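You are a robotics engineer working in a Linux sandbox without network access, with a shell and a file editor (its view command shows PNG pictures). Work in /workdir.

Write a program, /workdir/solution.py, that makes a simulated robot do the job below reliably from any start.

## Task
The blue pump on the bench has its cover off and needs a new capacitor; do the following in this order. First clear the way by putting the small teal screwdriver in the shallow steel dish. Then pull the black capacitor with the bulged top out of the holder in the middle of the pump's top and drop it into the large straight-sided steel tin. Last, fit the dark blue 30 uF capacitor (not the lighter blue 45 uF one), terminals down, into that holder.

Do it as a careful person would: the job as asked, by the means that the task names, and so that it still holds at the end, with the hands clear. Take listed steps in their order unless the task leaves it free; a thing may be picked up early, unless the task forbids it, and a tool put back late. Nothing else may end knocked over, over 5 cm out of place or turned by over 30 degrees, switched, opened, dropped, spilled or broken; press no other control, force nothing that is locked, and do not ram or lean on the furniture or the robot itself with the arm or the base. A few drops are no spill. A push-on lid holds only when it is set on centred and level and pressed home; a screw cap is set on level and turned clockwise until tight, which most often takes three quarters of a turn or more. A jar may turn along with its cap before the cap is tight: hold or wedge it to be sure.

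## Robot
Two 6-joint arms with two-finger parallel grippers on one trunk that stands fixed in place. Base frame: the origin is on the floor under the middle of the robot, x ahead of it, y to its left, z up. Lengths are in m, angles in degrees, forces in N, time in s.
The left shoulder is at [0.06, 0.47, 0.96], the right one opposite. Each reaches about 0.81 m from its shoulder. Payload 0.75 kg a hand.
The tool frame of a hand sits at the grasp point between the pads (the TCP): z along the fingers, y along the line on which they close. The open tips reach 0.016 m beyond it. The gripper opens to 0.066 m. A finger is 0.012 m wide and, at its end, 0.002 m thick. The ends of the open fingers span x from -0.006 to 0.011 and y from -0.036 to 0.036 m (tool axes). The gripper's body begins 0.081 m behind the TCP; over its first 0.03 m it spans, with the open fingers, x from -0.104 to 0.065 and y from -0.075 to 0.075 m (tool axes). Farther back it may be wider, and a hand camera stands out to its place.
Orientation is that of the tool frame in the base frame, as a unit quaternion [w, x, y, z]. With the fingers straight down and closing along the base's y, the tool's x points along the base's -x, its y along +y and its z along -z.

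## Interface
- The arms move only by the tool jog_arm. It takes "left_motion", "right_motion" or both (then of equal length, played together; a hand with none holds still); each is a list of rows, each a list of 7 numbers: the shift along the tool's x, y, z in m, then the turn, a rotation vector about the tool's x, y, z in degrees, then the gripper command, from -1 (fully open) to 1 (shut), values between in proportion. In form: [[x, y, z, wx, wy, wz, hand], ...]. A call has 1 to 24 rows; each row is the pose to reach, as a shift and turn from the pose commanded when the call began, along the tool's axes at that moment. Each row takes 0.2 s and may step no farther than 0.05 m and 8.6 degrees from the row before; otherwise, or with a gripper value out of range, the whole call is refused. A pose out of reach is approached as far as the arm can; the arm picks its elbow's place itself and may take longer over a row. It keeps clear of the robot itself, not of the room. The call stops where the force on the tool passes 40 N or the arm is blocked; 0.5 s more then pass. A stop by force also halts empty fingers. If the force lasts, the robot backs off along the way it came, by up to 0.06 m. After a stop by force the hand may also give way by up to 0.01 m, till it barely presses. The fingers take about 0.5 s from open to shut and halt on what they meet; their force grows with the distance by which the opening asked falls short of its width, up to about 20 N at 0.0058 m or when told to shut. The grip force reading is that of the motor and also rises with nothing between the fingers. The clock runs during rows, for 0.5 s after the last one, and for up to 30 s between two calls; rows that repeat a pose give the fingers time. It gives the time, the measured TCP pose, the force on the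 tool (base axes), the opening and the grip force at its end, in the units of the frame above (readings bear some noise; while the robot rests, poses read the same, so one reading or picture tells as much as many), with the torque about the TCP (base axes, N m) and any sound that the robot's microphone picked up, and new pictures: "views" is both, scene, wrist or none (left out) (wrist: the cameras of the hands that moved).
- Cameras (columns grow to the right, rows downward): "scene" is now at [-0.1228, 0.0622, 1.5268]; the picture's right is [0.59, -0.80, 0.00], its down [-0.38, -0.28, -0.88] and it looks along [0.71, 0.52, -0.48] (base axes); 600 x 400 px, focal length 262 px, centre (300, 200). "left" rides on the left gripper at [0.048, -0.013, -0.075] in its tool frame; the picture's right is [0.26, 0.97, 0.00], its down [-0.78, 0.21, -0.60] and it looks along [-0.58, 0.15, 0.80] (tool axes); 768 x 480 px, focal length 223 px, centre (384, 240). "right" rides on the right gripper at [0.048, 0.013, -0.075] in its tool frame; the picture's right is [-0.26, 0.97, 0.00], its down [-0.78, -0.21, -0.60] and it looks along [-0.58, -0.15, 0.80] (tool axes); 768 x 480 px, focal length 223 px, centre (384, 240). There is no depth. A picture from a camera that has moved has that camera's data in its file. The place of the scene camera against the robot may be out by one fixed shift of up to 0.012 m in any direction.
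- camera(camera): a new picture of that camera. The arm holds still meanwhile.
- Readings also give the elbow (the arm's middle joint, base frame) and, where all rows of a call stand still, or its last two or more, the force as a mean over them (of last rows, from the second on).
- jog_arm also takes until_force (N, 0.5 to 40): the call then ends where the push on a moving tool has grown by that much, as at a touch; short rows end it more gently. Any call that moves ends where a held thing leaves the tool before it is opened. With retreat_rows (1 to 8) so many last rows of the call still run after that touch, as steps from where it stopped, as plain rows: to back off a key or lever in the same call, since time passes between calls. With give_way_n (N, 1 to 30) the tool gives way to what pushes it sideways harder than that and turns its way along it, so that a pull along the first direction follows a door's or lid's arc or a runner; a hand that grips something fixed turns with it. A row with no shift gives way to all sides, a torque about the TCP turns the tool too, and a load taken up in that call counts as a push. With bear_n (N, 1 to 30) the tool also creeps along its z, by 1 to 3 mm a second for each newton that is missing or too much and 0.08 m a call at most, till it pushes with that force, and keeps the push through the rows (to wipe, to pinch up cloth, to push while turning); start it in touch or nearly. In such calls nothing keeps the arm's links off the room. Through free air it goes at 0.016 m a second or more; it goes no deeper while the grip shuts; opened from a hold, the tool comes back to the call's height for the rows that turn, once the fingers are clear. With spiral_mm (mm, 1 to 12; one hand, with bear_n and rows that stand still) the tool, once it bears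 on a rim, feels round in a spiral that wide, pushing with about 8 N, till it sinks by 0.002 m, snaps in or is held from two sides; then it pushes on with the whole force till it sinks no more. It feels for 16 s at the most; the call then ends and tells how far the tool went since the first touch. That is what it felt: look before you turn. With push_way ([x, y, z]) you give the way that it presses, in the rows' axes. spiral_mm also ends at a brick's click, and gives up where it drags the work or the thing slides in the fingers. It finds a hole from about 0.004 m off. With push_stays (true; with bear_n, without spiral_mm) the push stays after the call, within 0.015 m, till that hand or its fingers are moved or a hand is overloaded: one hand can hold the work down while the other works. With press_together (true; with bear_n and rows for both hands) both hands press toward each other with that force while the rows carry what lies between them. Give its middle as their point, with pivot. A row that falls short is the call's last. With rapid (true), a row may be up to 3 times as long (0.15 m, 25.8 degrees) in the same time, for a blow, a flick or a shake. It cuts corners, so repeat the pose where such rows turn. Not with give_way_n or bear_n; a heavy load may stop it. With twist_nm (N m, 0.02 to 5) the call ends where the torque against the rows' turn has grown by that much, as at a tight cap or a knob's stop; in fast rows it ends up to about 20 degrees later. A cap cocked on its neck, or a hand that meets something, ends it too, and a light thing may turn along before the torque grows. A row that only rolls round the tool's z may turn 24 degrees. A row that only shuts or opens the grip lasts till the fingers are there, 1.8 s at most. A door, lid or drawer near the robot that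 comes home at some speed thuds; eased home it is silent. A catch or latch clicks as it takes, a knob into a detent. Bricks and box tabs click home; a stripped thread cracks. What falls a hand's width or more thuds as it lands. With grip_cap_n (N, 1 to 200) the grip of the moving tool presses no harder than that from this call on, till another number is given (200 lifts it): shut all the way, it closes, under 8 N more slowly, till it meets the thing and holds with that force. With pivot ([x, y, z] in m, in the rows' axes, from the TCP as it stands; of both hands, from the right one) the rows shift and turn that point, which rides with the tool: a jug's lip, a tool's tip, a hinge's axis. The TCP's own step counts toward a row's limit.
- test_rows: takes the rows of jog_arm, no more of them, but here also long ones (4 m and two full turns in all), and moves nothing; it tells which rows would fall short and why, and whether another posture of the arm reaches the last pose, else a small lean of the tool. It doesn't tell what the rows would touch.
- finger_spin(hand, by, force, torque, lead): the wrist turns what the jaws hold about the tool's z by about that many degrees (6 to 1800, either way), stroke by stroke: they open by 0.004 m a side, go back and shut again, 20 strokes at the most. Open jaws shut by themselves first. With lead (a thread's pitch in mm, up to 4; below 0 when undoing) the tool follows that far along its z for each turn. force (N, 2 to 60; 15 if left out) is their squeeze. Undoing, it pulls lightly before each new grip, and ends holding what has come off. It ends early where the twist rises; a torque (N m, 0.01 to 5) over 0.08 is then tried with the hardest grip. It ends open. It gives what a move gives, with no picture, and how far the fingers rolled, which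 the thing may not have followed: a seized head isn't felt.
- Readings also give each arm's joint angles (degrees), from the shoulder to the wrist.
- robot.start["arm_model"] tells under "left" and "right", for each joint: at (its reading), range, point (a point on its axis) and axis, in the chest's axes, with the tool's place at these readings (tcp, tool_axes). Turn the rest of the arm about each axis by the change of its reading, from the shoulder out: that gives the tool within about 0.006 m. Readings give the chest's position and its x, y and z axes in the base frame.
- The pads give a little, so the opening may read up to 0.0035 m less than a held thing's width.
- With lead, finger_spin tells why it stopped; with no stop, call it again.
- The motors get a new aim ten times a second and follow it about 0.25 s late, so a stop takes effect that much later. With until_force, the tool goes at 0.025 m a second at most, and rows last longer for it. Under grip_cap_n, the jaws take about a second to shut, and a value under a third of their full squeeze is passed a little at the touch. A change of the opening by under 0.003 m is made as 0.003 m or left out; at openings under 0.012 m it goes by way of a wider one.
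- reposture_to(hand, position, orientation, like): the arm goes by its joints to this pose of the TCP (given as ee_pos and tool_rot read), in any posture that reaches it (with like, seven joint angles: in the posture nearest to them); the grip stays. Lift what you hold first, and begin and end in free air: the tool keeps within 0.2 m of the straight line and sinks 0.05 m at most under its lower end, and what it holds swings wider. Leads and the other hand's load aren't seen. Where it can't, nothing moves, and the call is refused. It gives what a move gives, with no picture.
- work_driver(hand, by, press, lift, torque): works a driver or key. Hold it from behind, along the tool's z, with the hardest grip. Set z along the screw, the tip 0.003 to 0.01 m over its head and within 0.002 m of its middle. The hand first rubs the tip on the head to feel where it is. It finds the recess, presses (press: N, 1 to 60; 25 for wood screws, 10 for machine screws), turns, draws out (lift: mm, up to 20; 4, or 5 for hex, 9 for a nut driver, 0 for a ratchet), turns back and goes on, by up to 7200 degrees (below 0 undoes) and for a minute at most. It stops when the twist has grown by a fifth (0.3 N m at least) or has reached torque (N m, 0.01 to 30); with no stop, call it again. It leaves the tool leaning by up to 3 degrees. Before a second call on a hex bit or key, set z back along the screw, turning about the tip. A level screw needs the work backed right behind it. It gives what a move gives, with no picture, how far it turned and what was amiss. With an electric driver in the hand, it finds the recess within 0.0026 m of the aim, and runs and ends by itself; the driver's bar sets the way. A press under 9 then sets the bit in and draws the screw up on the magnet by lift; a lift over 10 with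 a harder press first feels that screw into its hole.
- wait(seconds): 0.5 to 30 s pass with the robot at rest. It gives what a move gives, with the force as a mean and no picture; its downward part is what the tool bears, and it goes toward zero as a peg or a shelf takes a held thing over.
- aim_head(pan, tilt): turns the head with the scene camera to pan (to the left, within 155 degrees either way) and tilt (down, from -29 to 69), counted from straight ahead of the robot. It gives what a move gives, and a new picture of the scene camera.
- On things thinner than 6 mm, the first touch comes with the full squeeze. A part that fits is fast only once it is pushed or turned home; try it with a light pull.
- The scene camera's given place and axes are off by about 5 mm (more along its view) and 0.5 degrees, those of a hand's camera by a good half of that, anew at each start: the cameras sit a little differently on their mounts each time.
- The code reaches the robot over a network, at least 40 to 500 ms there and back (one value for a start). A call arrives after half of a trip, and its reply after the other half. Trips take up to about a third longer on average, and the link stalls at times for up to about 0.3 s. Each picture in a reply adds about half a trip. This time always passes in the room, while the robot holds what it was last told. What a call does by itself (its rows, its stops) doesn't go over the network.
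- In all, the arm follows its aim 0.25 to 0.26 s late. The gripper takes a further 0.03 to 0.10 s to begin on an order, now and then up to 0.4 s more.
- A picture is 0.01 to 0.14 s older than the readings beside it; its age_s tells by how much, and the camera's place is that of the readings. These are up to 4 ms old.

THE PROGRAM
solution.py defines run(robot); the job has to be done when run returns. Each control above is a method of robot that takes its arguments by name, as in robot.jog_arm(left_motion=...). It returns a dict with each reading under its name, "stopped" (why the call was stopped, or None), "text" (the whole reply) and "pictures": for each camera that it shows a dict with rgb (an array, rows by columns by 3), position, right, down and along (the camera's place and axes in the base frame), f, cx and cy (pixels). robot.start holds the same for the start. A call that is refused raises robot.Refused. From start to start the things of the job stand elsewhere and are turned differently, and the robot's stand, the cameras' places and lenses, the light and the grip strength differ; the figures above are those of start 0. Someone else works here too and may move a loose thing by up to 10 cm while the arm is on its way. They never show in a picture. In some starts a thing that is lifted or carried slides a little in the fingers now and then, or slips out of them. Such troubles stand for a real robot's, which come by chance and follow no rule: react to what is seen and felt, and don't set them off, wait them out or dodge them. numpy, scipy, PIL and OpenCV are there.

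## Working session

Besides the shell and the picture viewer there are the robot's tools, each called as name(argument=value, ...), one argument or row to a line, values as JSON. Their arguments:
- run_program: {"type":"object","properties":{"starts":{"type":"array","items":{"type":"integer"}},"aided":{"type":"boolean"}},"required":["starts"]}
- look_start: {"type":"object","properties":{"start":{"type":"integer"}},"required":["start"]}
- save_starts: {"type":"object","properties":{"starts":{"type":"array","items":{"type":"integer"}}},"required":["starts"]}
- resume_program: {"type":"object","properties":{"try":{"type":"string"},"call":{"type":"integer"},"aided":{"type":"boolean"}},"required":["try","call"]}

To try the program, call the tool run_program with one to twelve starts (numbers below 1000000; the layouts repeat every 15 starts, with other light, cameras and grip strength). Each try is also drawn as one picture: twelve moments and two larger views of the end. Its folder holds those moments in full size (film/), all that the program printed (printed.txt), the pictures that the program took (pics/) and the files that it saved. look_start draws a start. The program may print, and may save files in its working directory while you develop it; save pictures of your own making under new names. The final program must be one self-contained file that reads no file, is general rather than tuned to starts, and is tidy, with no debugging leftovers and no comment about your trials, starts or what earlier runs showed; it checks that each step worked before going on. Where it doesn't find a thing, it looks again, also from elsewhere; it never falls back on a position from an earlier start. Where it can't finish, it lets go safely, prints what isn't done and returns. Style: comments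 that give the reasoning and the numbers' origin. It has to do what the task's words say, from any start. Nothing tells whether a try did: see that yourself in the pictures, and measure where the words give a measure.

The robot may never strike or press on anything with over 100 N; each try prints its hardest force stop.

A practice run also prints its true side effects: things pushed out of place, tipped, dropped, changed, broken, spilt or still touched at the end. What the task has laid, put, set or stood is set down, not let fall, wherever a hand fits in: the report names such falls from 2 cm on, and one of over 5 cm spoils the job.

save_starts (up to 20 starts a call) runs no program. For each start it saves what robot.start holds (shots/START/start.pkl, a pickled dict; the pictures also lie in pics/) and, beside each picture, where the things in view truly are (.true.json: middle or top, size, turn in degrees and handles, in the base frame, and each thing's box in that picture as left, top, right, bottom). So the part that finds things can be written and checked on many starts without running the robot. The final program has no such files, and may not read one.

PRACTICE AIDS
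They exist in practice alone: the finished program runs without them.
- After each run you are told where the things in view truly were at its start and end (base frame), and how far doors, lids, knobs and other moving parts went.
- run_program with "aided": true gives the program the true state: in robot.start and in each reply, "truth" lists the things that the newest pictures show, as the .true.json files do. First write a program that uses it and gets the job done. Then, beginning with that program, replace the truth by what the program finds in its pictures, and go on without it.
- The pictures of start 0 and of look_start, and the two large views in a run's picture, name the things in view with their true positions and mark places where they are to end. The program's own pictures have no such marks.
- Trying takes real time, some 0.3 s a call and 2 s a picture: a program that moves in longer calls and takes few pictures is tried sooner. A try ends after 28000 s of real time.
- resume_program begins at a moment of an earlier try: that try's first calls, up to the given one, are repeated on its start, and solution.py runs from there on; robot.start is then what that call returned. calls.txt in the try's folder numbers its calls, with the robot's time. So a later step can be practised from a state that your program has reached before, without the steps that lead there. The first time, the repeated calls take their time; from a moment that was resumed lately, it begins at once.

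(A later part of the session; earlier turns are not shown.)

View /workdir/pics/m.png

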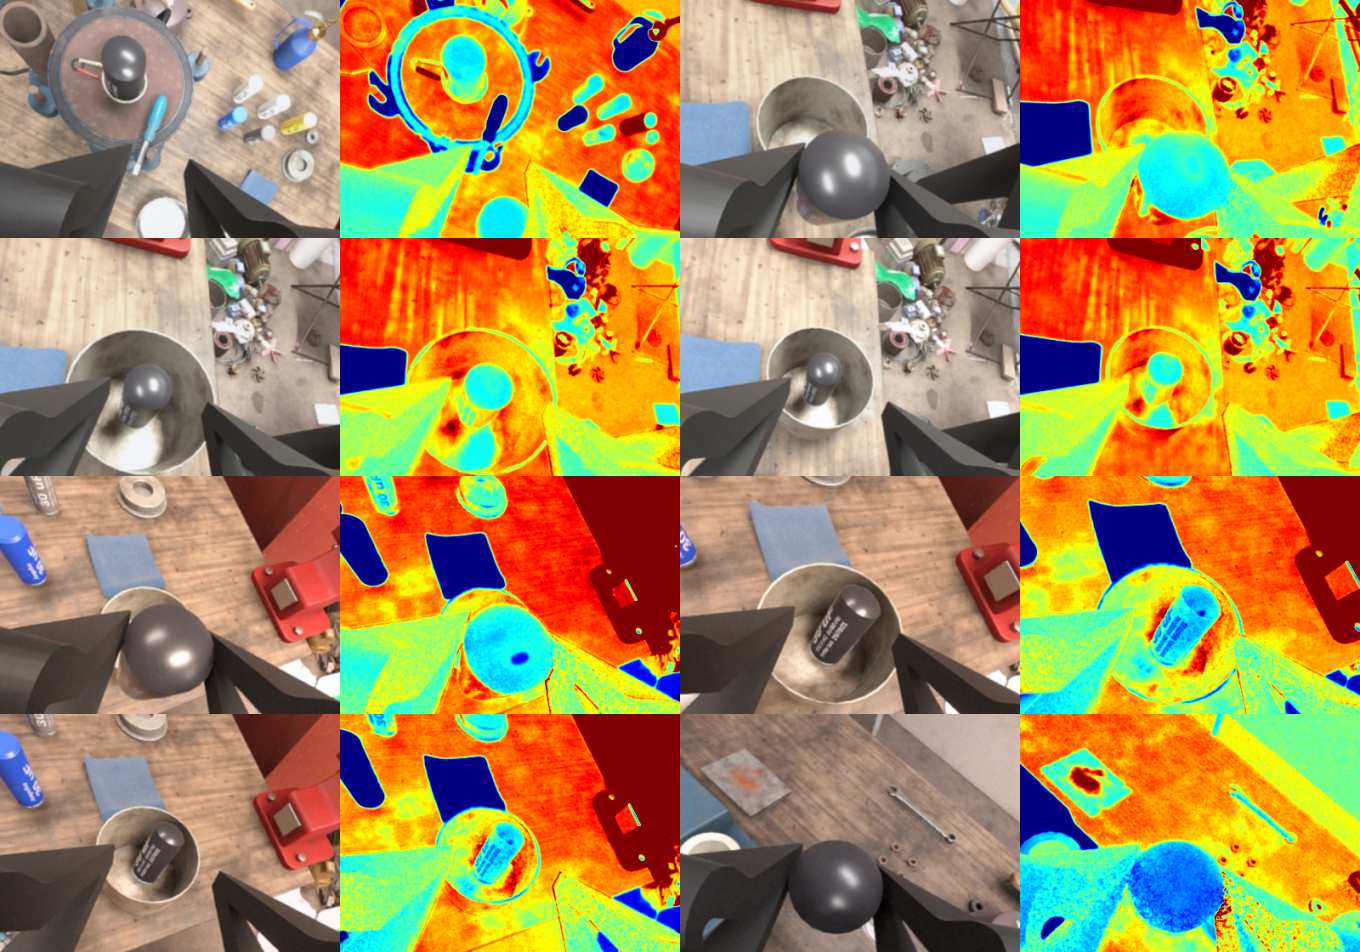

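```bash
cd /workdir && wc -l parts/*.py && cat parts/00_head.py parts/10_geom.py parts/20_arm.py
```

```text
   20 parts/00_head.py
   68 parts/10_geom.py
  190 parts/20_arm.py
   94 parts/30_plan.py
  131 parts/40_view.py
  228 parts/50_find.py
  100 parts/60_moves.py
  384 parts/70_job.py
 1215 total
"""Swap the capacitor of the blue pump."""
from dataclasses import dataclass

import cv2
import numpy as np
from scipy.ndimage import map_coordinates, uniform_filter1d
from scipy.sparse.csgraph import dijkstra
from scipy.spatial.transform import Rotation

DEG = np.pi / 180
UP = np.array([0.0, 0.0, 1.0])

BENCH = 0.780
DECK, DECK_R, FLANGE_R = 1.093, 0.0653, 0.0775
RING_R, HOLDER_DEPTH = 0.0231, 0.044
STUD_XY, STUD_R, STUD_RISE, LUG_R = 0.060, 0.004, 0.022, 0.016
PIPE_AT, PIPE_R, PIPE_TOP = 0.125, 0.026, 1.045
LEAD_AT = 115 * DEG
DISH_R, DISH_TOP, DISH_FLOOR_R, DISH_FLOOR = 0.075, 0.822, 0.0625, 0.792
TIN_R, TIN_TOP, TIN_FLOOR = 0.060, 0.870, 0.785


# ---------------------------------------------------------------- geometry

def unit(v):
    return v / np.linalg.norm(v, axis=-1, keepdims=True)


def turn(rotvec):
    return Rotation.from_rotvec(rotvec).as_matrix()


def turn_of(matrix):
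    return Rotation.from_matrix(matrix).as_rotvec()


def about(angle, i, j):
    """The rotation that turns axis i toward axis j; one for each of the angles."""
    R = np.zeros(np.shape(angle) + (3, 3)) + np.eye(3)
    R[..., i, i] = R[..., j, j] = np.cos(angle)
    R[..., j, i], R[..., i, j] = np.sin(angle), -np.sin(angle)
    return R


def about_y(angle):
    return about(angle, 2, 0)


def about_z(angle):
    return about(angle, 0, 1)


def aim(yaw, pitch):
    """Tool axes for fingers that point along yaw and dip by pitch, with the camera on top."""
    return about_z(yaw) @ about_y(np.pi / 2 + pitch) @ about_z(np.pi)


def tilt_to(axis, start=UP):
    """The shortest rotation that takes `start` to `axis`."""
    normal = np.cross(start, axis)
    return turn(normal / max(np.linalg.norm(normal), 1e-9) * np.arctan2(np.linalg.norm(normal), start @ axis))


def level(angle):
    return np.stack([np.cos(angle), np.sin(angle), np.zeros_like(angle)], -1)


def bearing(v):
    return np.arctan2(v[..., 1], v[..., 0])


def at_height(p, z):
    return np.array([p[0], p[1], z])


def beads(a, b, radius, count):
    """Spheres (x, y, z, r) strung from a to b."""
    return np.c_[np.linspace(a, b, count), np.full(count, radius)]


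def placed(spheres, p, R):
    """Spheres given in the frame (p, R), in the base frame."""
    return np.c_[p + spheres[:, :3] @ R.T, spheres[:, 3]]


def apart(a, b):
    """Distance as seen from above."""
    return np.linalg.norm((a - b)[..., :2], axis=-1)


# ---------------------------------------------------------------- the arms

FULL_OPENING = 0.066


class Trouble(Exception):
    """A step did not go as planned; the job looks again and decides anew."""


class Arm:
    """Kinematics, shape and motion of one arm. A posture q is six joint angles in radians."""

    # Half the width of each joint's friction band: a command that turns round has to cross it
    # before the joint follows. Measured by stepping each joint to and fro, and set a quarter
    # low, as falling short is mended by the next small step while overshooting is not.
    PLAY = np.array([0.08, 0.85, 0.30, 0.10, 0.20, 0.10]) * DEG
    JOINTS = [0, 1, 3, 4, 5, 6]

    def __init__(self, robot, side):
        self.robot, self.side = robot, side
        model = robot.start["arm_model"][side]
        points = np.array(model["point"])
        self.shoulder = points[1] + robot.start["chest position"]
        self.upper = np.linalg.norm(points[3] - points[1])
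        self.fore = np.linalg.norm(points[5] - points[3])
        self.wrist = np.linalg.norm(model["tcp"] - points[5])
        # The elbow sits 0.06 m ahead of the 0.3 m upper arm's line.
        self.crank = np.arctan2(0.06, 0.3)
        roll = np.sign(model["axis"][0][2])
        self.signs = np.array([roll, 1, 1, roll, 1, roll])
        # Elbow and wrist always keep some bend: straight, they would not follow a planned path.
        self.limits = (np.array(model["range"])[self.JOINTS] + [3, -3]) * DEG
        self.limits[[2, 4], 0] = self.crank + 12 * DEG, 10 * DEG
        # How the hand is truly turned (in tool axes) and raised against its reading. Both change
        # with the posture and are learnt anew from each picture of a level thing of known height.
        self.skew, self.rise = np.eye(3), np.zeros(3)
        self.play = np.zeros(6)
        self.opening = FULL_OPENING
        self.read(robot.start)
        self.home = self.q.copy()

    def read(self, reply):
        w, x, y, z = reply[self.side + "_tool_rot"]
        self.width = reply[self.side + "_gripper_width"]
        self.q = np.array(reply[self.side + "_joint angles"])[self.JOINTS] * self.signs * DEG
        self.read_p = np.array(reply[self.side + "_ee_pos"])
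        self.read_R = Rotation.from_quat([x, y, z, w]).as_matrix()
        # The pose reading is finer than the joint readings, except near a straight wrist.
        finer = self.solve(self.p, self.R)
        if finer is not None and np.abs(finer - self.q).max() < 2 * DEG:
            self.q = finer

    @property
    def p(self):
        return self.read_p + self.rise

    @property
    def R(self):
        return self.read_R @ self.skew

    # -- kinematics

    def frames(self, q):
        """Elbow, wrist, TCP and tool axes, as they would be read."""
        base = about_z(q[0])
        elbow = self.shoulder + base @ about_y(q[1] + self.crank)[:, 2] * self.upper
        fore = base @ about_y(q[1] + q[2])
        wrist = elbow + fore[:, 2] * self.fore
        R = fore @ about_z(q[3]) @ about_y(q[4]) @ about_z(q[5])
        return elbow, wrist, wrist + R[:, 2] * self.wrist, R

    def pose(self, q):
        p, R = self.frames(q)[2:]
        return p + self.rise, R @ self.skew

    def postures(self, p, R):
        """The elbow-up posture for each of the poses; NaN where one is out of reach."""
        R = R @ self.skew.T
        w = p - self.rise - R[..., 2] * self.wrist - self.shoulder
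        d = np.clip(np.linalg.norm(w, axis=-1), 0.05, self.upper + self.fore - 1e-6)
        lean = np.arctan2(np.hypot(w[..., 0], w[..., 1]), w[..., 2])
        unequal = self.upper ** 2 - self.fore ** 2
        upper = lean - np.arccos((d * d + unequal) / (2 * self.upper * d)) - self.crank
        fore = lean + np.arccos((d * d - unequal) / (2 * self.fore * d))
        M = about_y(-fore) @ about_z(-bearing(w)) @ R
        q = np.stack([bearing(w), upper, fore - upper, bearing(M[..., 2]),
                      np.arccos(np.clip(M[..., 2, 2], -1, 1)), np.arctan2(M[..., 2, 1], -M[..., 2, 0])], -1)
        return np.where(((q > self.limits[:, 0]) & (q < self.limits[:, 1])).all(-1, keepdims=True), q, np.nan)

    def solve(self, p, R):
        q = self.postures(p, R)
        return None if np.isnan(q[0]) else q

    def strain(self, q):
        """0 in an easy posture, rising to 1 for each joint that nears a limit."""
        room = np.minimum(q - self.limits[:, 0], self.limits[:, 1] - q)
        return (np.maximum(1 - room / (np.array([10, 10, 35, 20, 25, 15]) * DEG), 0) ** 2).sum(-1)

    # -- shape

    def fingers(self, opening, count=6):
        """Spheres that cover the fingers, in tool axes (outlines taken from side views of them)."""
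        parts = []
        for side in (1, -1):
            for t in np.linspace(0, 1, count):
                r = 0.003 + 0.009 * t
                y, z = side * (opening / 2 + r + 0.005 * t), 0.013 - 0.068 * t
                parts.append(beads([0.007 + 0.006 * t, y, z], [-0.019 * t, y, z], r, 2))
        return np.vstack(parts)

    def hand(self, opening):
        """The fingers, the camera on top, their rail, the body, and the bracket underneath."""
        cube = 0.014 * self.signs[0]
        return np.vstack([self.fingers(opening, 9),
                          beads([0.053, cube, -0.082], [0.02, cube, -0.086], 0.012, 3),
                          beads([-0.004, -opening / 2 - 0.01, -0.074], [-0.004, opening / 2 + 0.01, -0.074], 0.02, 2),
                          beads([-0.015, -0.058, -0.097], [-0.015, 0.058, -0.097], 0.018, 7),
                          beads([0.007, -0.058, -0.097], [0.007, 0.058, -0.097], 0.018, 7),
                          beads([-0.01, 0, -0.12], [-0.01, 0, -0.19], 0.036, 3),
                          beads([-0.055, 0, -0.128], [-0.082, 0, -0.12], 0.032, 2)])

    def body(self, q, shape):
        """Spheres given in tool axes, and those of the forearm, in the base frame."""
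        elbow, wrist, p, R = self.frames(q)
        return placed(shape, p + self.rise, R @ self.skew), beads(elbow, wrist, 0.035, 8)

    # -- motion

    def follow(self, path, speed=0.04):
        """Play a path of postures, with at most `speed` metres and 6 degrees a row."""
        knots, goals = [self.q] + list(path), []
        for a, b in zip(knots, knots[1:]):
            probe = [self.pose(q) for q in np.linspace(a, b, 5)]
            span = max(max(np.linalg.norm(p1 - p0) / speed, np.linalg.norm(turn_of(R1 @ R0.T)) / (6 * DEG))
                       for (p0, R0), (p1, R1) in zip(probe, probe[1:]))
            goals += list(np.linspace(a, b, int(max(4 * span, np.abs(b - a).max() / (9 * DEG))) + 2)[1:])
        for first in range(0, len(goals), 18):
            self.send(goals[first:first + 18])

    def send(self, goals, **options):
        """One call. Each joint's command leads by its friction band in the way that it turns."""
        start = previous = self.q
        p0, R0 = self.frames(start + self.play)[2:]
        grip = float(np.clip(1 - 2 * self.opening / FULL_OPENING, -1, 1))
        play, rows, last = self.play.copy(), [], np.zeros(6)
        for q in goals:
            turning = np.abs(q - previous) > 0.1 * DEG
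            play[turning] = (np.sign(q - previous) * self.PLAY)[turning]
            previous = np.where(turning, q, previous)
            p, R = self.frames(q + play)[2:]
            row = np.r_[R0.T @ (p - p0), turn_of(R0.T @ R) / DEG]
            # The interface takes 0.05 m and 8.6 degrees a row.
            parts = int(max(np.linalg.norm((row - last)[:3]) / 0.049, np.linalg.norm((row - last)[3:]) / 8.3)) + 1
            rows += [[*map(float, step), grip] for step in np.linspace(last, row, parts + 1)[1:]]
            last = row
        reply = self.robot.jog_arm(**{self.side + "_motion": rows[:24]}, **options)
        self.read(reply)
        followed = (np.abs(self.q - start) > 0.25 * DEG) & (play * (self.q - start) > 0)
        self.play = np.where(followed, play, np.clip(play + goals[-1] - self.q, -self.PLAY, self.PLAY))
        if reply["stopped"] and not options:
            raise Trouble(f"the {self.side} arm was stopped: {reply['stopped']}")
        return reply

    def slide(self, p, R=None, speed=0.012):
        """Take the TCP straight to a pose near by."""
        p0, R0 = self.p, self.R
        swing = np.zeros(3) if R is None else turn_of(R @ R0.T)
        count = int(max(np.linalg.norm(p - p0) / 0.012, np.linalg.norm(swing) / (4 * DEG))) + 1
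        path = [self.solve(p0 + s * (p - p0), turn(s * swing) @ R0) for s in np.arange(1, count + 1) / count]
        if any(q is None for q in path) or np.abs(np.diff([self.q, *path], axis=0)).max() > 40 * DEG:
            raise Trouble("a pose is out of reach")
        self.follow(path, speed)

    def settle(self, p, R, within=0.0015, tries=5):
        """Slide to a pose, and again until the reading is there."""
        for _ in range(tries):
            if np.linalg.norm(self.p - p) < within and np.linalg.norm(turn_of(R @ self.R.T)) < 1.2 * DEG:
                return
            self.slide(p, R)

    def press(self, seconds, force, **options):
        """Creep straight down until the hand bears on something with that force."""
        way = [float(v) for v in -UP @ self.read_R]
        return self.send([self.q] * int(seconds / 0.2), bear_n=force, push_way=way, **options)

    def grip(self, opening):
        self.opening = opening
        self.send([self.q] * 4)
```

```bash
cd /workdir && cat parts/30_plan.py parts/40_view.py
```

```text
# ---------------------------------------------------------------- keeping clear

def post(at, radius, top, foot=0.0, hollow=False):
    """An upright cylinder; a hollow one is only its wall."""
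    return [at[0], at[1], radius, top, foot, float(hollow)]


def pump_posts(deck, yaw):
    """The motor, its foot, four lugs with their studs, and the outlet with its flange."""
    posts = [post(deck, FLANGE_R, deck[2]), post(deck, 0.093, 0.90)]
    for k in range(4):
        stud = deck + level(yaw + (k + 0.5) * np.pi / 2) * STUD_XY * 2 ** 0.5
        posts += [post(stud, LUG_R, deck[2] - 0.002, deck[2] - 0.03), post(stud, STUD_R, deck[2] + STUD_RISE, deck[2])]
    pipe = deck + level(yaw + np.pi / 2) * PIPE_AT
    return posts + [post(pipe, PIPE_R, PIPE_TOP), post(pipe, 0.048, 0.94)]


@dataclass
class Room:
    """What there is to keep clear of. Only round the job's own `sites` is the bench known to be
    free; elsewhere the hand stays above the tallest thing on it, the 1.07 m switch box."""
    posts: list
    sites: list
    floor: float = BENCH

    def gap(self, spheres):
        """The least distance of any sphere from the posts, the bench and the robot's own table."""
        x, y, z, r = spheres.T
        px, py, radius, top, foot, hollow = np.array(self.posts).T
        side = np.hypot(x[:, None] - px, y[:, None] - py) - radius
        side, over = np.where(hollow > 0, np.abs(side), side), np.maximum(z[:, None] - top, foot - z[:, None])
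        away = np.hypot(np.maximum(side, 0), np.maximum(over, 0)) + np.minimum(np.maximum(side, over), 0)
        return (np.minimum(away.min(1), z - np.where(x < 0.21, 0.85, self.floor)) - r).min()

    def clearance(self, arm, q, shape):
        hand, forearm = arm.body(q, shape)
        inside = 0.31 - apart(hand[:, None, :3], np.array(self.sites)).min(1)
        unknown = (np.maximum(inside, hand[:, 2] - 1.08) - hand[:, 3]).min()
        return min(self.gap(np.vstack([hand, forearm])), unknown)


# Roughly how far a radian of each joint takes the hand; the roll counts as it swings the load.
SWEEP = np.array([0.5, 0.5, 0.35, 0.1, 0.2, 0.08])


def route(arm, goal, room, shape):
    """A path of postures to `goal` that keeps 3.5 cm clear, or near its ends as much as they do.
    It is first sought by way of stations above and behind both ends, then among scattered ones."""
    ends = np.array([arm.q, goal])
    gaps = np.array([room.clearance(arm, q, shape) for q in ends])
    stations = []
    for q in ends:
        p, R = arm.pose(q)
        stations.append(np.r_[q[0], arm.home[1:3], q[3], max(q[4], 45 * DEG), q[5]])
        stations += [arm.solve(p + way, R) for up in (0, 0.05, 0.12, 0.22, 0.32)
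                     for way in (up * UP, up * UP - 0.06 * R[:, 2], up * UP - 0.13 * level(q[0]))]
    stations = [q for q in stations if q is not None]
    random = np.random.default_rng(0)
    for growth in (0.15, 0.1, 0.05, 0.0):
        def free(q):
            # The margin grows with the distance from a tight end, as does the arm's straying.
            away = np.linalg.norm((q - ends) * SWEEP, axis=1)
            return room.clearance(arm, q, shape) > min(0.038, *(gaps + growth * away)) - 0.004

        way = shortest_way(np.array([*ends, *filter(free, stations)]), free)
        if way is not None:
            return way
        scatter = random.normal(size=(40, 6)) * np.array([10, 15, 15, 10, 15, 15]) * DEG
        stations += list(np.clip(random.choice(stations, 40) + scatter, *arm.limits.T))
    raise Trouble("there is no free way for the arm")


def shortest_way(nodes, free):
    """From the first posture to the second. A link is only tested once a shortest way uses it."""
    lengths = np.linalg.norm((nodes[:, None] - nodes) * SWEEP, axis=-1) + 0.02
    tested = set()
    for _ in range(400):
        distance, before = dijkstra(lengths, indices=1, return_predecessors=True)
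        if np.isinf(distance[0]):
            break
        way = [0]
        while way[-1] != 1:
            way.append(before[way[-1]])
        for a, b in zip(way, way[1:]):
            between = np.linspace(nodes[a], nodes[b], int(lengths[a, b] / 0.012) + 3)[1:-1]
            if (a, b) not in tested and not all(map(free, between)):
                lengths[a, b] = lengths[b, a] = np.inf
                break
            tested.add((a, b))
        else:
            return nodes[way[1:]]
    return None


# ---------------------------------------------------------------- pictures

class View:
    """One picture with its camera, and the spheres that are known to block its sight."""

    def __init__(self, picture, blockers=(), arm=None):
        self.eye = np.array(picture["position"], float)
        self.axes = np.array([picture["right"], picture["down"], picture["along"]], float)
        if arm:
            self.mount = (self.eye - arm.read_p) @ arm.read_R, self.axes @ arm.read_R
            self.ride(arm.p, arm.R)
        self.f, self.middle = picture["f"], np.array([picture["cx"], picture["cy"]])
        self.rgb = cv2.GaussianBlur(np.asarray(picture["rgb"], np.float32), (0, 0), 0.7)
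        r, g, b = self.rgb.transpose(2, 0, 1)
        # Ratios to the brightness take out shading; the 30 keeps noise in dark parts small.
        total = r + g + b + 30
        self.light = np.log(total)
        self.red = (r - b) / total
        self.blue, self.dark = -self.red, -self.light
        self.navy, self.teal = (b - g) / total, (g - r) / total
        self.pixels = np.stack(np.meshgrid(np.arange(r.shape[1]), np.arange(r.shape[0])), -1) + 0.5
        self.clear = np.pad(np.ones((r.shape[0] - 6, r.shape[1] - 6), np.uint8), 3)
        self.hide(blockers)

    def hide(self, spheres):
        """Leave out all that the given spheres cover."""
        rays = self.rays(self.pixels[1::2, 1::2])
        free = np.ones(rays.shape[:2], bool)
        for *centre, radius in spheres:
            offset = centre - self.eye
            free &= rays @ offset < np.sqrt(max(offset @ offset - radius ** 2, 0))
        self.clear = self.clear & cv2.resize(free.astype(np.uint8), self.clear.shape[::-1])

    def ride(self, p, R):
        """Put a camera whose place is given in a hand's tool frame where that hand is."""
        eye, axes = self.mount
        self.eye, self.axes = p + R @ eye, axes @ R.T

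    def project(self, points):
        seen = (points - self.eye) @ self.axes.T
        return seen[..., :2] / np.maximum(seen[..., 2:], 1e-4) * self.f + self.middle

    def rays(self, pixels):
        flat = (pixels - self.middle) / self.f
        return unit(np.concatenate([flat, np.ones_like(flat[..., :1])], -1) @ self.axes)

    def on_level(self, pixels, z):
        rays = self.rays(pixels)
        return self.eye + rays * (z - self.eye[2]) / np.minimum(rays[..., 2:], -0.05)

    def sample(self, image, points):
        """The image's values where points of the room appear."""
        at = self.project(points) - 0.5
        return map_coordinates(image, [at[..., 1], at[..., 0]], order=1, mode="nearest")

    def shows(self, points):
        return self.sample(self.clear, points) > 0


@dataclass
class Pose:
    """Place of a round thing: a point on its axis, and the axis."""
    at: np.ndarray
    axis: np.ndarray
    fit: float = 0.0


@dataclass
class Edge:
    """Points on an outline, the outline's direction there, and what marks it in a picture:
    a step down by `contrast` on the way out, or a bright line."""
    points: np.ndarray
    tangents: np.ndarray
    inside: np.ndarray
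    image: np.ndarray
    contrast: float
    line: bool = False


def across(axis, hint=(0.3, 0.5, 0.8)):
    a = unit(hint - axis * (axis @ hint))
    return a, np.cross(axis, a)


def circle(at, axis, radius, count=72):
    """Points and tangents."""
    a, b = across(axis)
    angle = np.arange(count)[:, None] * 2 * np.pi / count
    out = np.cos(angle) * a + np.sin(angle) * b
    return at + radius * out, np.cross(axis, out)


def snap(view, pose, edges_of, reaches, sway):
    """Move a pose until its edges lie on the picture's. Each round looks `reach` pixels to both
    sides of every edge point and solves for a shift and a tilt by robust least squares; `sway`
    is the tilt (radians) that counts like one pixel of misfit. fit is the share of points met."""
    at, axis, fit = pose.at, pose.axis, 0.0
    for reach in reaches:
        rows, gaps, weights, count = [], [], [], 0
        for edge in edges_of(at, axis):
            seen = view.shows(edge.points)
            points, sight = edge.points[seen], edge.points[seen] - view.eye
            out = unit(np.cross(edge.tangents[seen], sight))
            out *= np.sign(((points - edge.inside) * out).sum(1, keepdims=True))
            pixel = np.linalg.norm(sight, axis=1, keepdims=True) / view.f
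            steps = np.arange(-reach - 3, reach + 3.01, 0.5)
            profile = view.sample(edge.image, points[:, None] + (out * pixel)[:, None] * steps[:, None])
            if edge.line:
                signal = profile[:, 5:-5] - (profile[:, :-10] + profile[:, 10:]) / 2
            else:
                signal = profile[:, 3:-7] - profile[:, 7:-3]
            best = signal[:, 1:-1].argmax(1) + 1
            low, top, high = (signal[np.arange(len(best)), best + k] for k in (-1, 0, 1))
            gaps.append(steps[best + 5] + np.clip((high - low) / (4 * (2 * top - low - high) + 1e-9), -0.25, 0.25))
            weights.append(np.clip(top / edge.contrast, 0, 1) ** 2 * (top >= np.maximum(low, high)))
            rows.append(np.c_[out, np.cross(points - at, out)] / pixel)
            count += len(points)
        if count < 12:
            return Pose(pose.at, pose.axis, 0.0)
        rows, gaps, weights = np.vstack(rows), np.concatenate(gaps), np.concatenate(weights)
        stiff = np.diag([1 / 0.02 ** 2] * 3 + [1 / sway ** 2] * 3)
        back = np.r_[pose.at - at, np.cross(axis, pose.axis)]
        step = np.zeros(6)
        for spread in np.geomspace(reach, max(reach / 6, 0.6), 6):
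            w = weights / (1 + ((gaps - rows @ step) / spread) ** 2) ** 2
            step = np.linalg.solve(rows.T @ (rows * w[:, None]) + stiff, rows.T @ (w * gaps) + stiff @ back)
        fit = (weights * (np.abs(gaps - rows @ step) < 1.5)).sum() / count
        at, axis = at + step[:3], turn(step[3:]) @ axis
    return Pose(at, axis, fit)
```

```bash
cd /workdir && cat parts/50_find.py parts/60_moves.py
```

```text
# ---------------------------------------------------------------- finding round things

@dataclass(frozen=True)
class Ring:
    """A circle on a thing, `rise` above its top face, and what marks it in a picture."""
    radius: float
    rise: float
    image: str
    contrast: float
    line: bool = False


# Contrasts are about half of what these edges show in a dim, hazy picture.
DECK_RINGS = (Ring(DECK_R, 0.0, "red", 0.04), Ring(FLANGE_R, 0.0, "blue", 0.04),
              Ring(RING_R, 0.001, "light", 0.2, line=True))
DISH_RINGS = (Ring(DISH_R - 0.002, 0.0, "light", 0.06, line=True), Ring(DISH_R - 0.0015, 0.0, "blue", 0.015),
              Ring(DISH_FLOOR_R, -0.036, "light", 0.1))
TIN_RINGS = (Ring(TIN_R - 0.001, 0.0, "light", 0.1, line=True),)


def level_grid(around, half, cell):
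    t = np.arange(-half, half + cell / 2, cell)
    return around + np.stack([*np.meshgrid(t, t, indexing="ij"), np.zeros((len(t), len(t)))], -1)


def ring_votes(view, ring, grid, cell, margin):
    """For each inner cell of a level grid: the share of the ring round it that is marked in
    the picture, and the share that is in sight."""
    flat = view.sample(getattr(view, ring.image), grid + ring.rise * UP) / ring.contrast
    seen = view.shows(grid + ring.rise * UP)
    count = len(grid) - 2 * margin
    votes, sight = np.zeros((2, count, count))

    def shifted(image, way, extra):
        i, j = np.rint(way[:2] * (ring.radius / cell + extra)).astype(int) + margin
        return image[i:i + count, j:j + count]

    ways = level(np.arange(48) * 2 * np.pi / 48)
    for way in ways:
        inner, on, outer = (shifted(flat, way, extra) for extra in (-2, 0, 2))
        signal = on - np.maximum(inner, outer) if ring.line else inner - outer
        votes += np.clip(signal, -0.5, 1) * shifted(seen, way, 0)
        sight += shifted(seen, way, 0)
    return votes / len(ways), sight / len(ways)


def find_rings(view, rings, around, half, lifts=(0.0,), allowed=None):
    """The best place for an upright round thing within `half` of `around`, at any of the given
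    changes of height. Its fit is the vote, less for a thing that is partly hidden."""
    cell = max(np.linalg.norm(around - view.eye) / view.f, 0.0015)
    margin = int(max(ring.radius for ring in rings) / cell) + 4
    grid = level_grid(around, half + margin * cell, cell)
    inner = grid[margin:-margin, margin:-margin]
    free = True if allowed is None else allowed(inner)
    best = Pose(around, UP, 0.0)
    for lift in lifts:
        votes, sight = np.mean([ring_votes(view, ring, grid + lift * UP, cell, margin) for ring in rings], 0)
        score = votes / np.sqrt(np.maximum(sight, 0.3)) * free
        peak = np.unravel_index(score.argmax(), score.shape)
        if score[peak] > best.fit:
            best = Pose(inner[peak] + lift * UP, UP, score[peak])
    return best


def snap_rings(view, rings, pose, sway):
    def edges(at, axis):
        return [Edge(*circle(at + ring.rise * axis, axis, ring.radius), at + ring.rise * axis,
                     getattr(view, ring.image), ring.contrast, ring.line) for ring in rings]
    return snap(view, pose, edges, (6, 3, 2), sway)


def find_pump(view, around, half):
    """The pump from afar: where a column of its size is steel blue, and the air round it is not."""
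    r, g, b = view.rgb.transpose(2, 0, 1)
    steel = (view.blue > np.median(view.blue) + 0.08) & (b - g < 0.62 * (b - r)) & (b - r < 0.55 * b)
    steel = cv2.blur(steel * view.clear.astype(np.float32), (3, 3))
    grid = level_grid(at_height(around, 0.0), half, 0.01)
    side = unit(np.cross(grid - view.eye, UP))

    def share(offsets, heights):
        return np.mean([view.sample(steel, grid + x * side + z * UP) for x in offsets for z in heights], 0)

    body = np.linspace(BENCH, DECK - 0.05, 10)
    score = (share(np.linspace(-0.06, 0.06, 5), body) - 0.6 * share((-0.11, 0.11), body)
             - 0.4 * share((-0.04, 0, 0.04), (BENCH - 0.13, BENCH - 0.1, DECK, DECK + 0.03)))
    peak = np.unravel_index(score.argmax(), score.shape)
    return Pose(at_height(grid[peak], DECK), UP, score[peak])


def pump_yaw(view, deck):
    """The way that the pump is turned, by the red lead on its deck; None if that is hidden."""
    r, g, b = view.rgb.transpose(2, 0, 1)
    spokes = level(np.arange(360) * DEG) @ tilt_to(deck.axis).T
    points = deck.at + 0.004 * deck.axis + spokes * np.linspace(0.031, 0.043, 5)[:, None, None]
    redness, seen = view.sample((r - g) / (r + g + b + 30), points), view.shows(points)
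    if seen.mean() < 0.5:
        return None
    lead = uniform_filter1d(((redness - np.median(redness[seen])) * seen).mean(0), 5, mode="wrap")
    return lead.argmax() * DEG - LEAD_AT if lead.max() > 0.035 else None


# ---------------------------------------------------------------- finding the loose things

def navy(view):
    """(blue - green) / (blue - red) is about 0.8 on the 30 uF sleeve and 0.5 on the 45 uF one."""
    r, g, b = view.rgb.transpose(2, 0, 1)
    return (b - g > 0.66 * (b - r)) & (b - g > 0.22 * b + 6)


def teal(view):
    """The same ratio is under 0.3 on the screwdriver's handle."""
    r, g, b = view.rgb.transpose(2, 0, 1)
    return (b - g < 0.33 * (b - r) + 8) & (g - r > 0.16 * g + 8) & (b > 0.8 * g)


def black(view):
    """Far darker than the bench, and without a colour of its own."""
    return (view.light < np.percentile(view.light[view.clear > 0], 65) - 0.62) & (np.abs(view.red) < 0.09)


@dataclass
class Thing:
    """A loose thing. Its coloured part is a cylinder; its pose is that cylinder's middle, with
    the axis toward a capacitor's top or the screwdriver's blade."""
    name: str
    radius: float
    half: float
    colour: callable
    image: str
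    contrast: float
    pitch: float
    blade: float = 0.0
    pose: Pose = None

    def spheres(self, at, axis):
        end = (self.half - self.radius) * axis
        body = beads(at - end, at + end, self.radius, 5)
        if not self.blade:
            return body
        return np.vstack([body, beads(at + end, at + (self.half + self.blade) * axis, 0.0025, 8)[2:]])

    def height(self, axis):
        """How far its middle is above its lowest point."""
        rise = axis[..., 2]
        return np.maximum(self.half * np.abs(rise) + self.radius * np.sqrt(np.maximum(1 - rise ** 2, 0)),
                          -(self.half + self.blade) * rise)

    def resting(self, spot, axis):
        """Its pose when it rests on the level of `spot`, with its middle right above that."""
        return Pose(spot + self.height(axis) * UP, axis)


def outline(view, thing, at, axis):
    """Points and tangents on the silhouette of a thing's cylinder."""
    sight = view.eye - at
    near, beside = across(axis, sight)
    limit = thing.radius / max(sight @ near, thing.radius)
    points, tangents = [], []
    for end in (-1, 1):
        ring, along = circle(at + end * thing.half * axis, axis, thing.radius, 60)
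        front = (ring - at) @ near > limit * thing.radius
        keep = front != (end * (sight @ axis) > thing.half)
        side = thing.radius * (limit * near + end * np.sqrt(1 - limit ** 2) * beside)
        line = at + side + np.linspace(-0.9, 0.9, 14 * (limit < 1))[:, None] * thing.half * axis
        points += [ring[keep], line]
        tangents += [along[keep], np.tile(axis, (len(line), 1))]
    return np.vstack(points), np.vstack(tangents)


def filled(view, pixels):
    """The convex hull of pixels, as a mask."""
    hull = cv2.convexHull(np.clip(pixels - 0.5, -2000, 2000).astype(np.float32))
    return cv2.fillConvexPoly(np.zeros_like(view.clear), np.rint(hull * 16).astype(np.int32), 1, shift=4)


def overlap(view, thing, pose, mask):
    """Intersection over union of a mask and a thing's silhouette, where they are in sight."""
    shape = filled(view, view.project(outline(view, thing, pose.at, pose.axis)[0]))
    return (shape & mask & view.clear).sum() / max(((shape | mask) & view.clear).sum(), 0.6 * shape.sum(), 1)


def patches(view, thing, around):
    """Masks of the patches of a thing's colour that are large enough to be it, with print and
    glare filled in."""
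    scale = view.f / np.linalg.norm(around - view.eye)
    gap = int(0.12 * thing.radius * scale) * 2 + 1
    mask = cv2.morphologyEx(thing.colour(view) & view.clear, cv2.MORPH_CLOSE, np.ones((gap, gap), np.uint8))
    count, labels, stats, _ = cv2.connectedComponentsWithStats(mask)
    least = max(0.2 * (thing.radius * scale) ** 2 * np.pi, 5)
    return [filled(view, view.pixels[labels == k]) for k in range(1, count) if stats[k, 4] >= least]


def find_thing(view, thing, around, half):
    """Poses, best first, in which the thing would look like a patch within `half` of `around`
    if it stood or lay on that level. Which end of a lying thing is which is left open."""
    lying = list(level(np.arange(36) * np.pi / 36))
    found = []
    for mask in patches(view, thing, around):
        middle = view.pixels[mask > 0].mean(0)
        if apart(view.on_level(middle, around[2] + thing.radius), around) > half:
            continue
        for axes in [lying] + [[UP]] * (not thing.blade):
            poses = [thing.resting(around, axis) for axis in axes]
            for pose in poses:
                pose.at = view.on_level(middle, pose.at[2])
                # The near end looms larger, so the silhouette's middle is not the thing's.
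                shape = filled(view, view.project(outline(view, thing, pose.at, pose.axis)[0]))
                pose.at = view.on_level(2 * middle - view.pixels[shape > 0].mean(0), pose.at[2])
                pose.fit = overlap(view, thing, pose, mask)
            found.append(max(poses, key=lambda pose: pose.fit))
    return sorted(found, key=lambda pose: -pose.fit)


def snap_thing(view, thing, pose, sway, reaches=(10, 6, 3, 2)):
    def edges(at, axis):
        return [Edge(*outline(view, thing, at, axis), at, getattr(view, thing.image), thing.contrast)]
    return snap(view, pose, edges, reaches, sway)


def blade_way(view, thing, pose):
    """The axis of a lying screwdriver, turned to the blade: the handle narrows toward it, so
    its area lies nearer to the butt than its ends do."""
    points = view.on_level(view.pixels[thing.colour(view) & (view.clear > 0)], pose.at[2]) - pose.at
    along = points @ pose.axis
    along = along[(np.abs(along) < 1.4 * thing.half) & (np.abs(points @ np.cross(UP, pose.axis)) < 2 * thing.radius)]
    return pose.axis * np.copysign(1, ((along - along.mean()) ** 3).sum())


# ---------------------------------------------------------------- choosing how to hold

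YAWS = np.arange(-180, 180, 6) * DEG


@dataclass(eq=False)
class Grip:
    """How a thing sits in a hand: its middle and its axis in tool axes."""
    arm: Arm
    at: np.ndarray
    axis: np.ndarray

    def __post_init__(self):
        # The hand's pitch, and the small roll, at which the thing is upright.
        self.pitch = np.arctan2(-self.axis[2], self.axis[0])
        self.roll = tilt_to(unit(self.axis * [1, 0, 1]), self.axis)


def grips_for(thing, arm):
    """The ways to take a thing. A capacitor is held 28 mm above its middle, which keeps the
    fingers over the pump's studs; the thin handle by the very tips, as they meet what it lies on."""
    pitches = np.arange(-180, 180, 4) * DEG
    axes = np.c_[np.cos(pitches), 0 * pitches, -np.sin(pitches)]
    return [Grip(arm, np.array([0.001, 0, 0.012]) if thing.blade else [0.002, 0, 0] - 0.028 * axis, axis)
            for axis in axes]


@dataclass(eq=False)
class Site:
    """A place where a thing is taken or put. Each row of `ways` is a yaw of the hand, a lean of
    the thing from upright, a height to let go from and a cost; `lift` is how far the thing has
    to rise straight up to come free."""
    spot: np.ndarray
    ways: np.ndarray
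    lift: float = 0.03
    centred: bool = False

    def tcp(self, thing, grip, R):
        axis = R @ grip.axis
        at = self.spot + thing.height(axis)[..., None] * UP
        return at - R @ grip.at - self.centred * thing.blade / 2 * axis * [1, 1, 0]


def upright(leans=(0,), drops=(0.0,)):
    return np.array([(yaw, lean * DEG, drop, abs(np.sin(lean * DEG)) + 20 * drop)
                     for yaw in YAWS for lean in leans for drop in drops])


def lying(headings, twists=(0,), tilts=(0,)):
    """The fingers may close up to `twists` off square, and the thing be `tilts` off level."""
    return np.array([(heading + (twist + 90 - 90 * way) * DEG, (90 * way + tilt) * DEG, 0,
                      (twist / 30) ** 2 + (tilt / 20) ** 2)
                     for heading in headings for way in (1, -1) for twist in twists for tilt in tilts])


@dataclass
class Move:
    cost: float
    grip: Grip = None
    site: Site = None
    R: np.ndarray = None
    drop: float = 0.0


def stand_off(R, distance):
    """From a hand's goal to where it waits: back along the fingers, and somewhat higher."""
    return distance * (0.35 * UP - R[..., 2])


def best_move(thing, grip, site, room, shape, near=None):
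    """The cheapest way for a hand with this grip to be at a site: far from the joints' limits
    and from all posts, at a good pitch, and if `near` is given, close to that posture.
    The hand does not lean far beyond the site, where the bench is not known to be free."""
    arm, best = grip.arm, Move(np.inf)
    yaw, lean, drop, cost = site.ways.T
    pitch = (grip.pitch + lean) % (2 * np.pi)
    fingers = level(yaw) * np.cos(pitch)[:, None]
    beyond = np.maximum(-fingers @ level(bearing(site.spot - arm.shoulder)), 0)
    possible = (np.abs(pitch - np.pi / 2) < 76 * DEG) & (beyond < 0.5)
    possible &= apart(site.spot - arm.wrist * fingers, arm.shoulder) < 0.64
    if not possible.any():
        return best
    yaw, pitch, drop, cost = yaw[possible], pitch[possible], drop[possible], (cost + 6 * beyond)[possible]
    R = aim(yaw, pitch) @ grip.roll
    p = site.tcp(thing, grip, R) + drop[:, None] * UP
    q = arm.postures(np.array([p, p + site.lift * UP, p + stand_off(R, FAR)]), R)
    cost = cost + arm.strain(q).max(0) + 0.1 * q[0, :, 3] ** 2 + np.minimum(3 * (pitch - thing.pitch) ** 2, 1.2)
    if near is not None:
        cost += 0.4 * np.linalg.norm((q[0] - near) * SWEEP, axis=1)
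    cost[~(np.abs(q - q[0]).max((0, 2)) < 80 * DEG)] = np.inf
    for k in np.argsort(cost)[:60]:
        if cost[k] >= best.cost:
            break
        gaps = np.array([room.clearance(arm, posture, shape) for posture in q[:, k]])
        total = cost[k] + 2 * np.maximum(1 - gaps / [0.016, 0.02, 0.035], 0).max() ** 2
        if gaps.min() > 0.002 and total < best.cost:
            best = Move(total, grip, site, R[k], drop[k])
    return best
```

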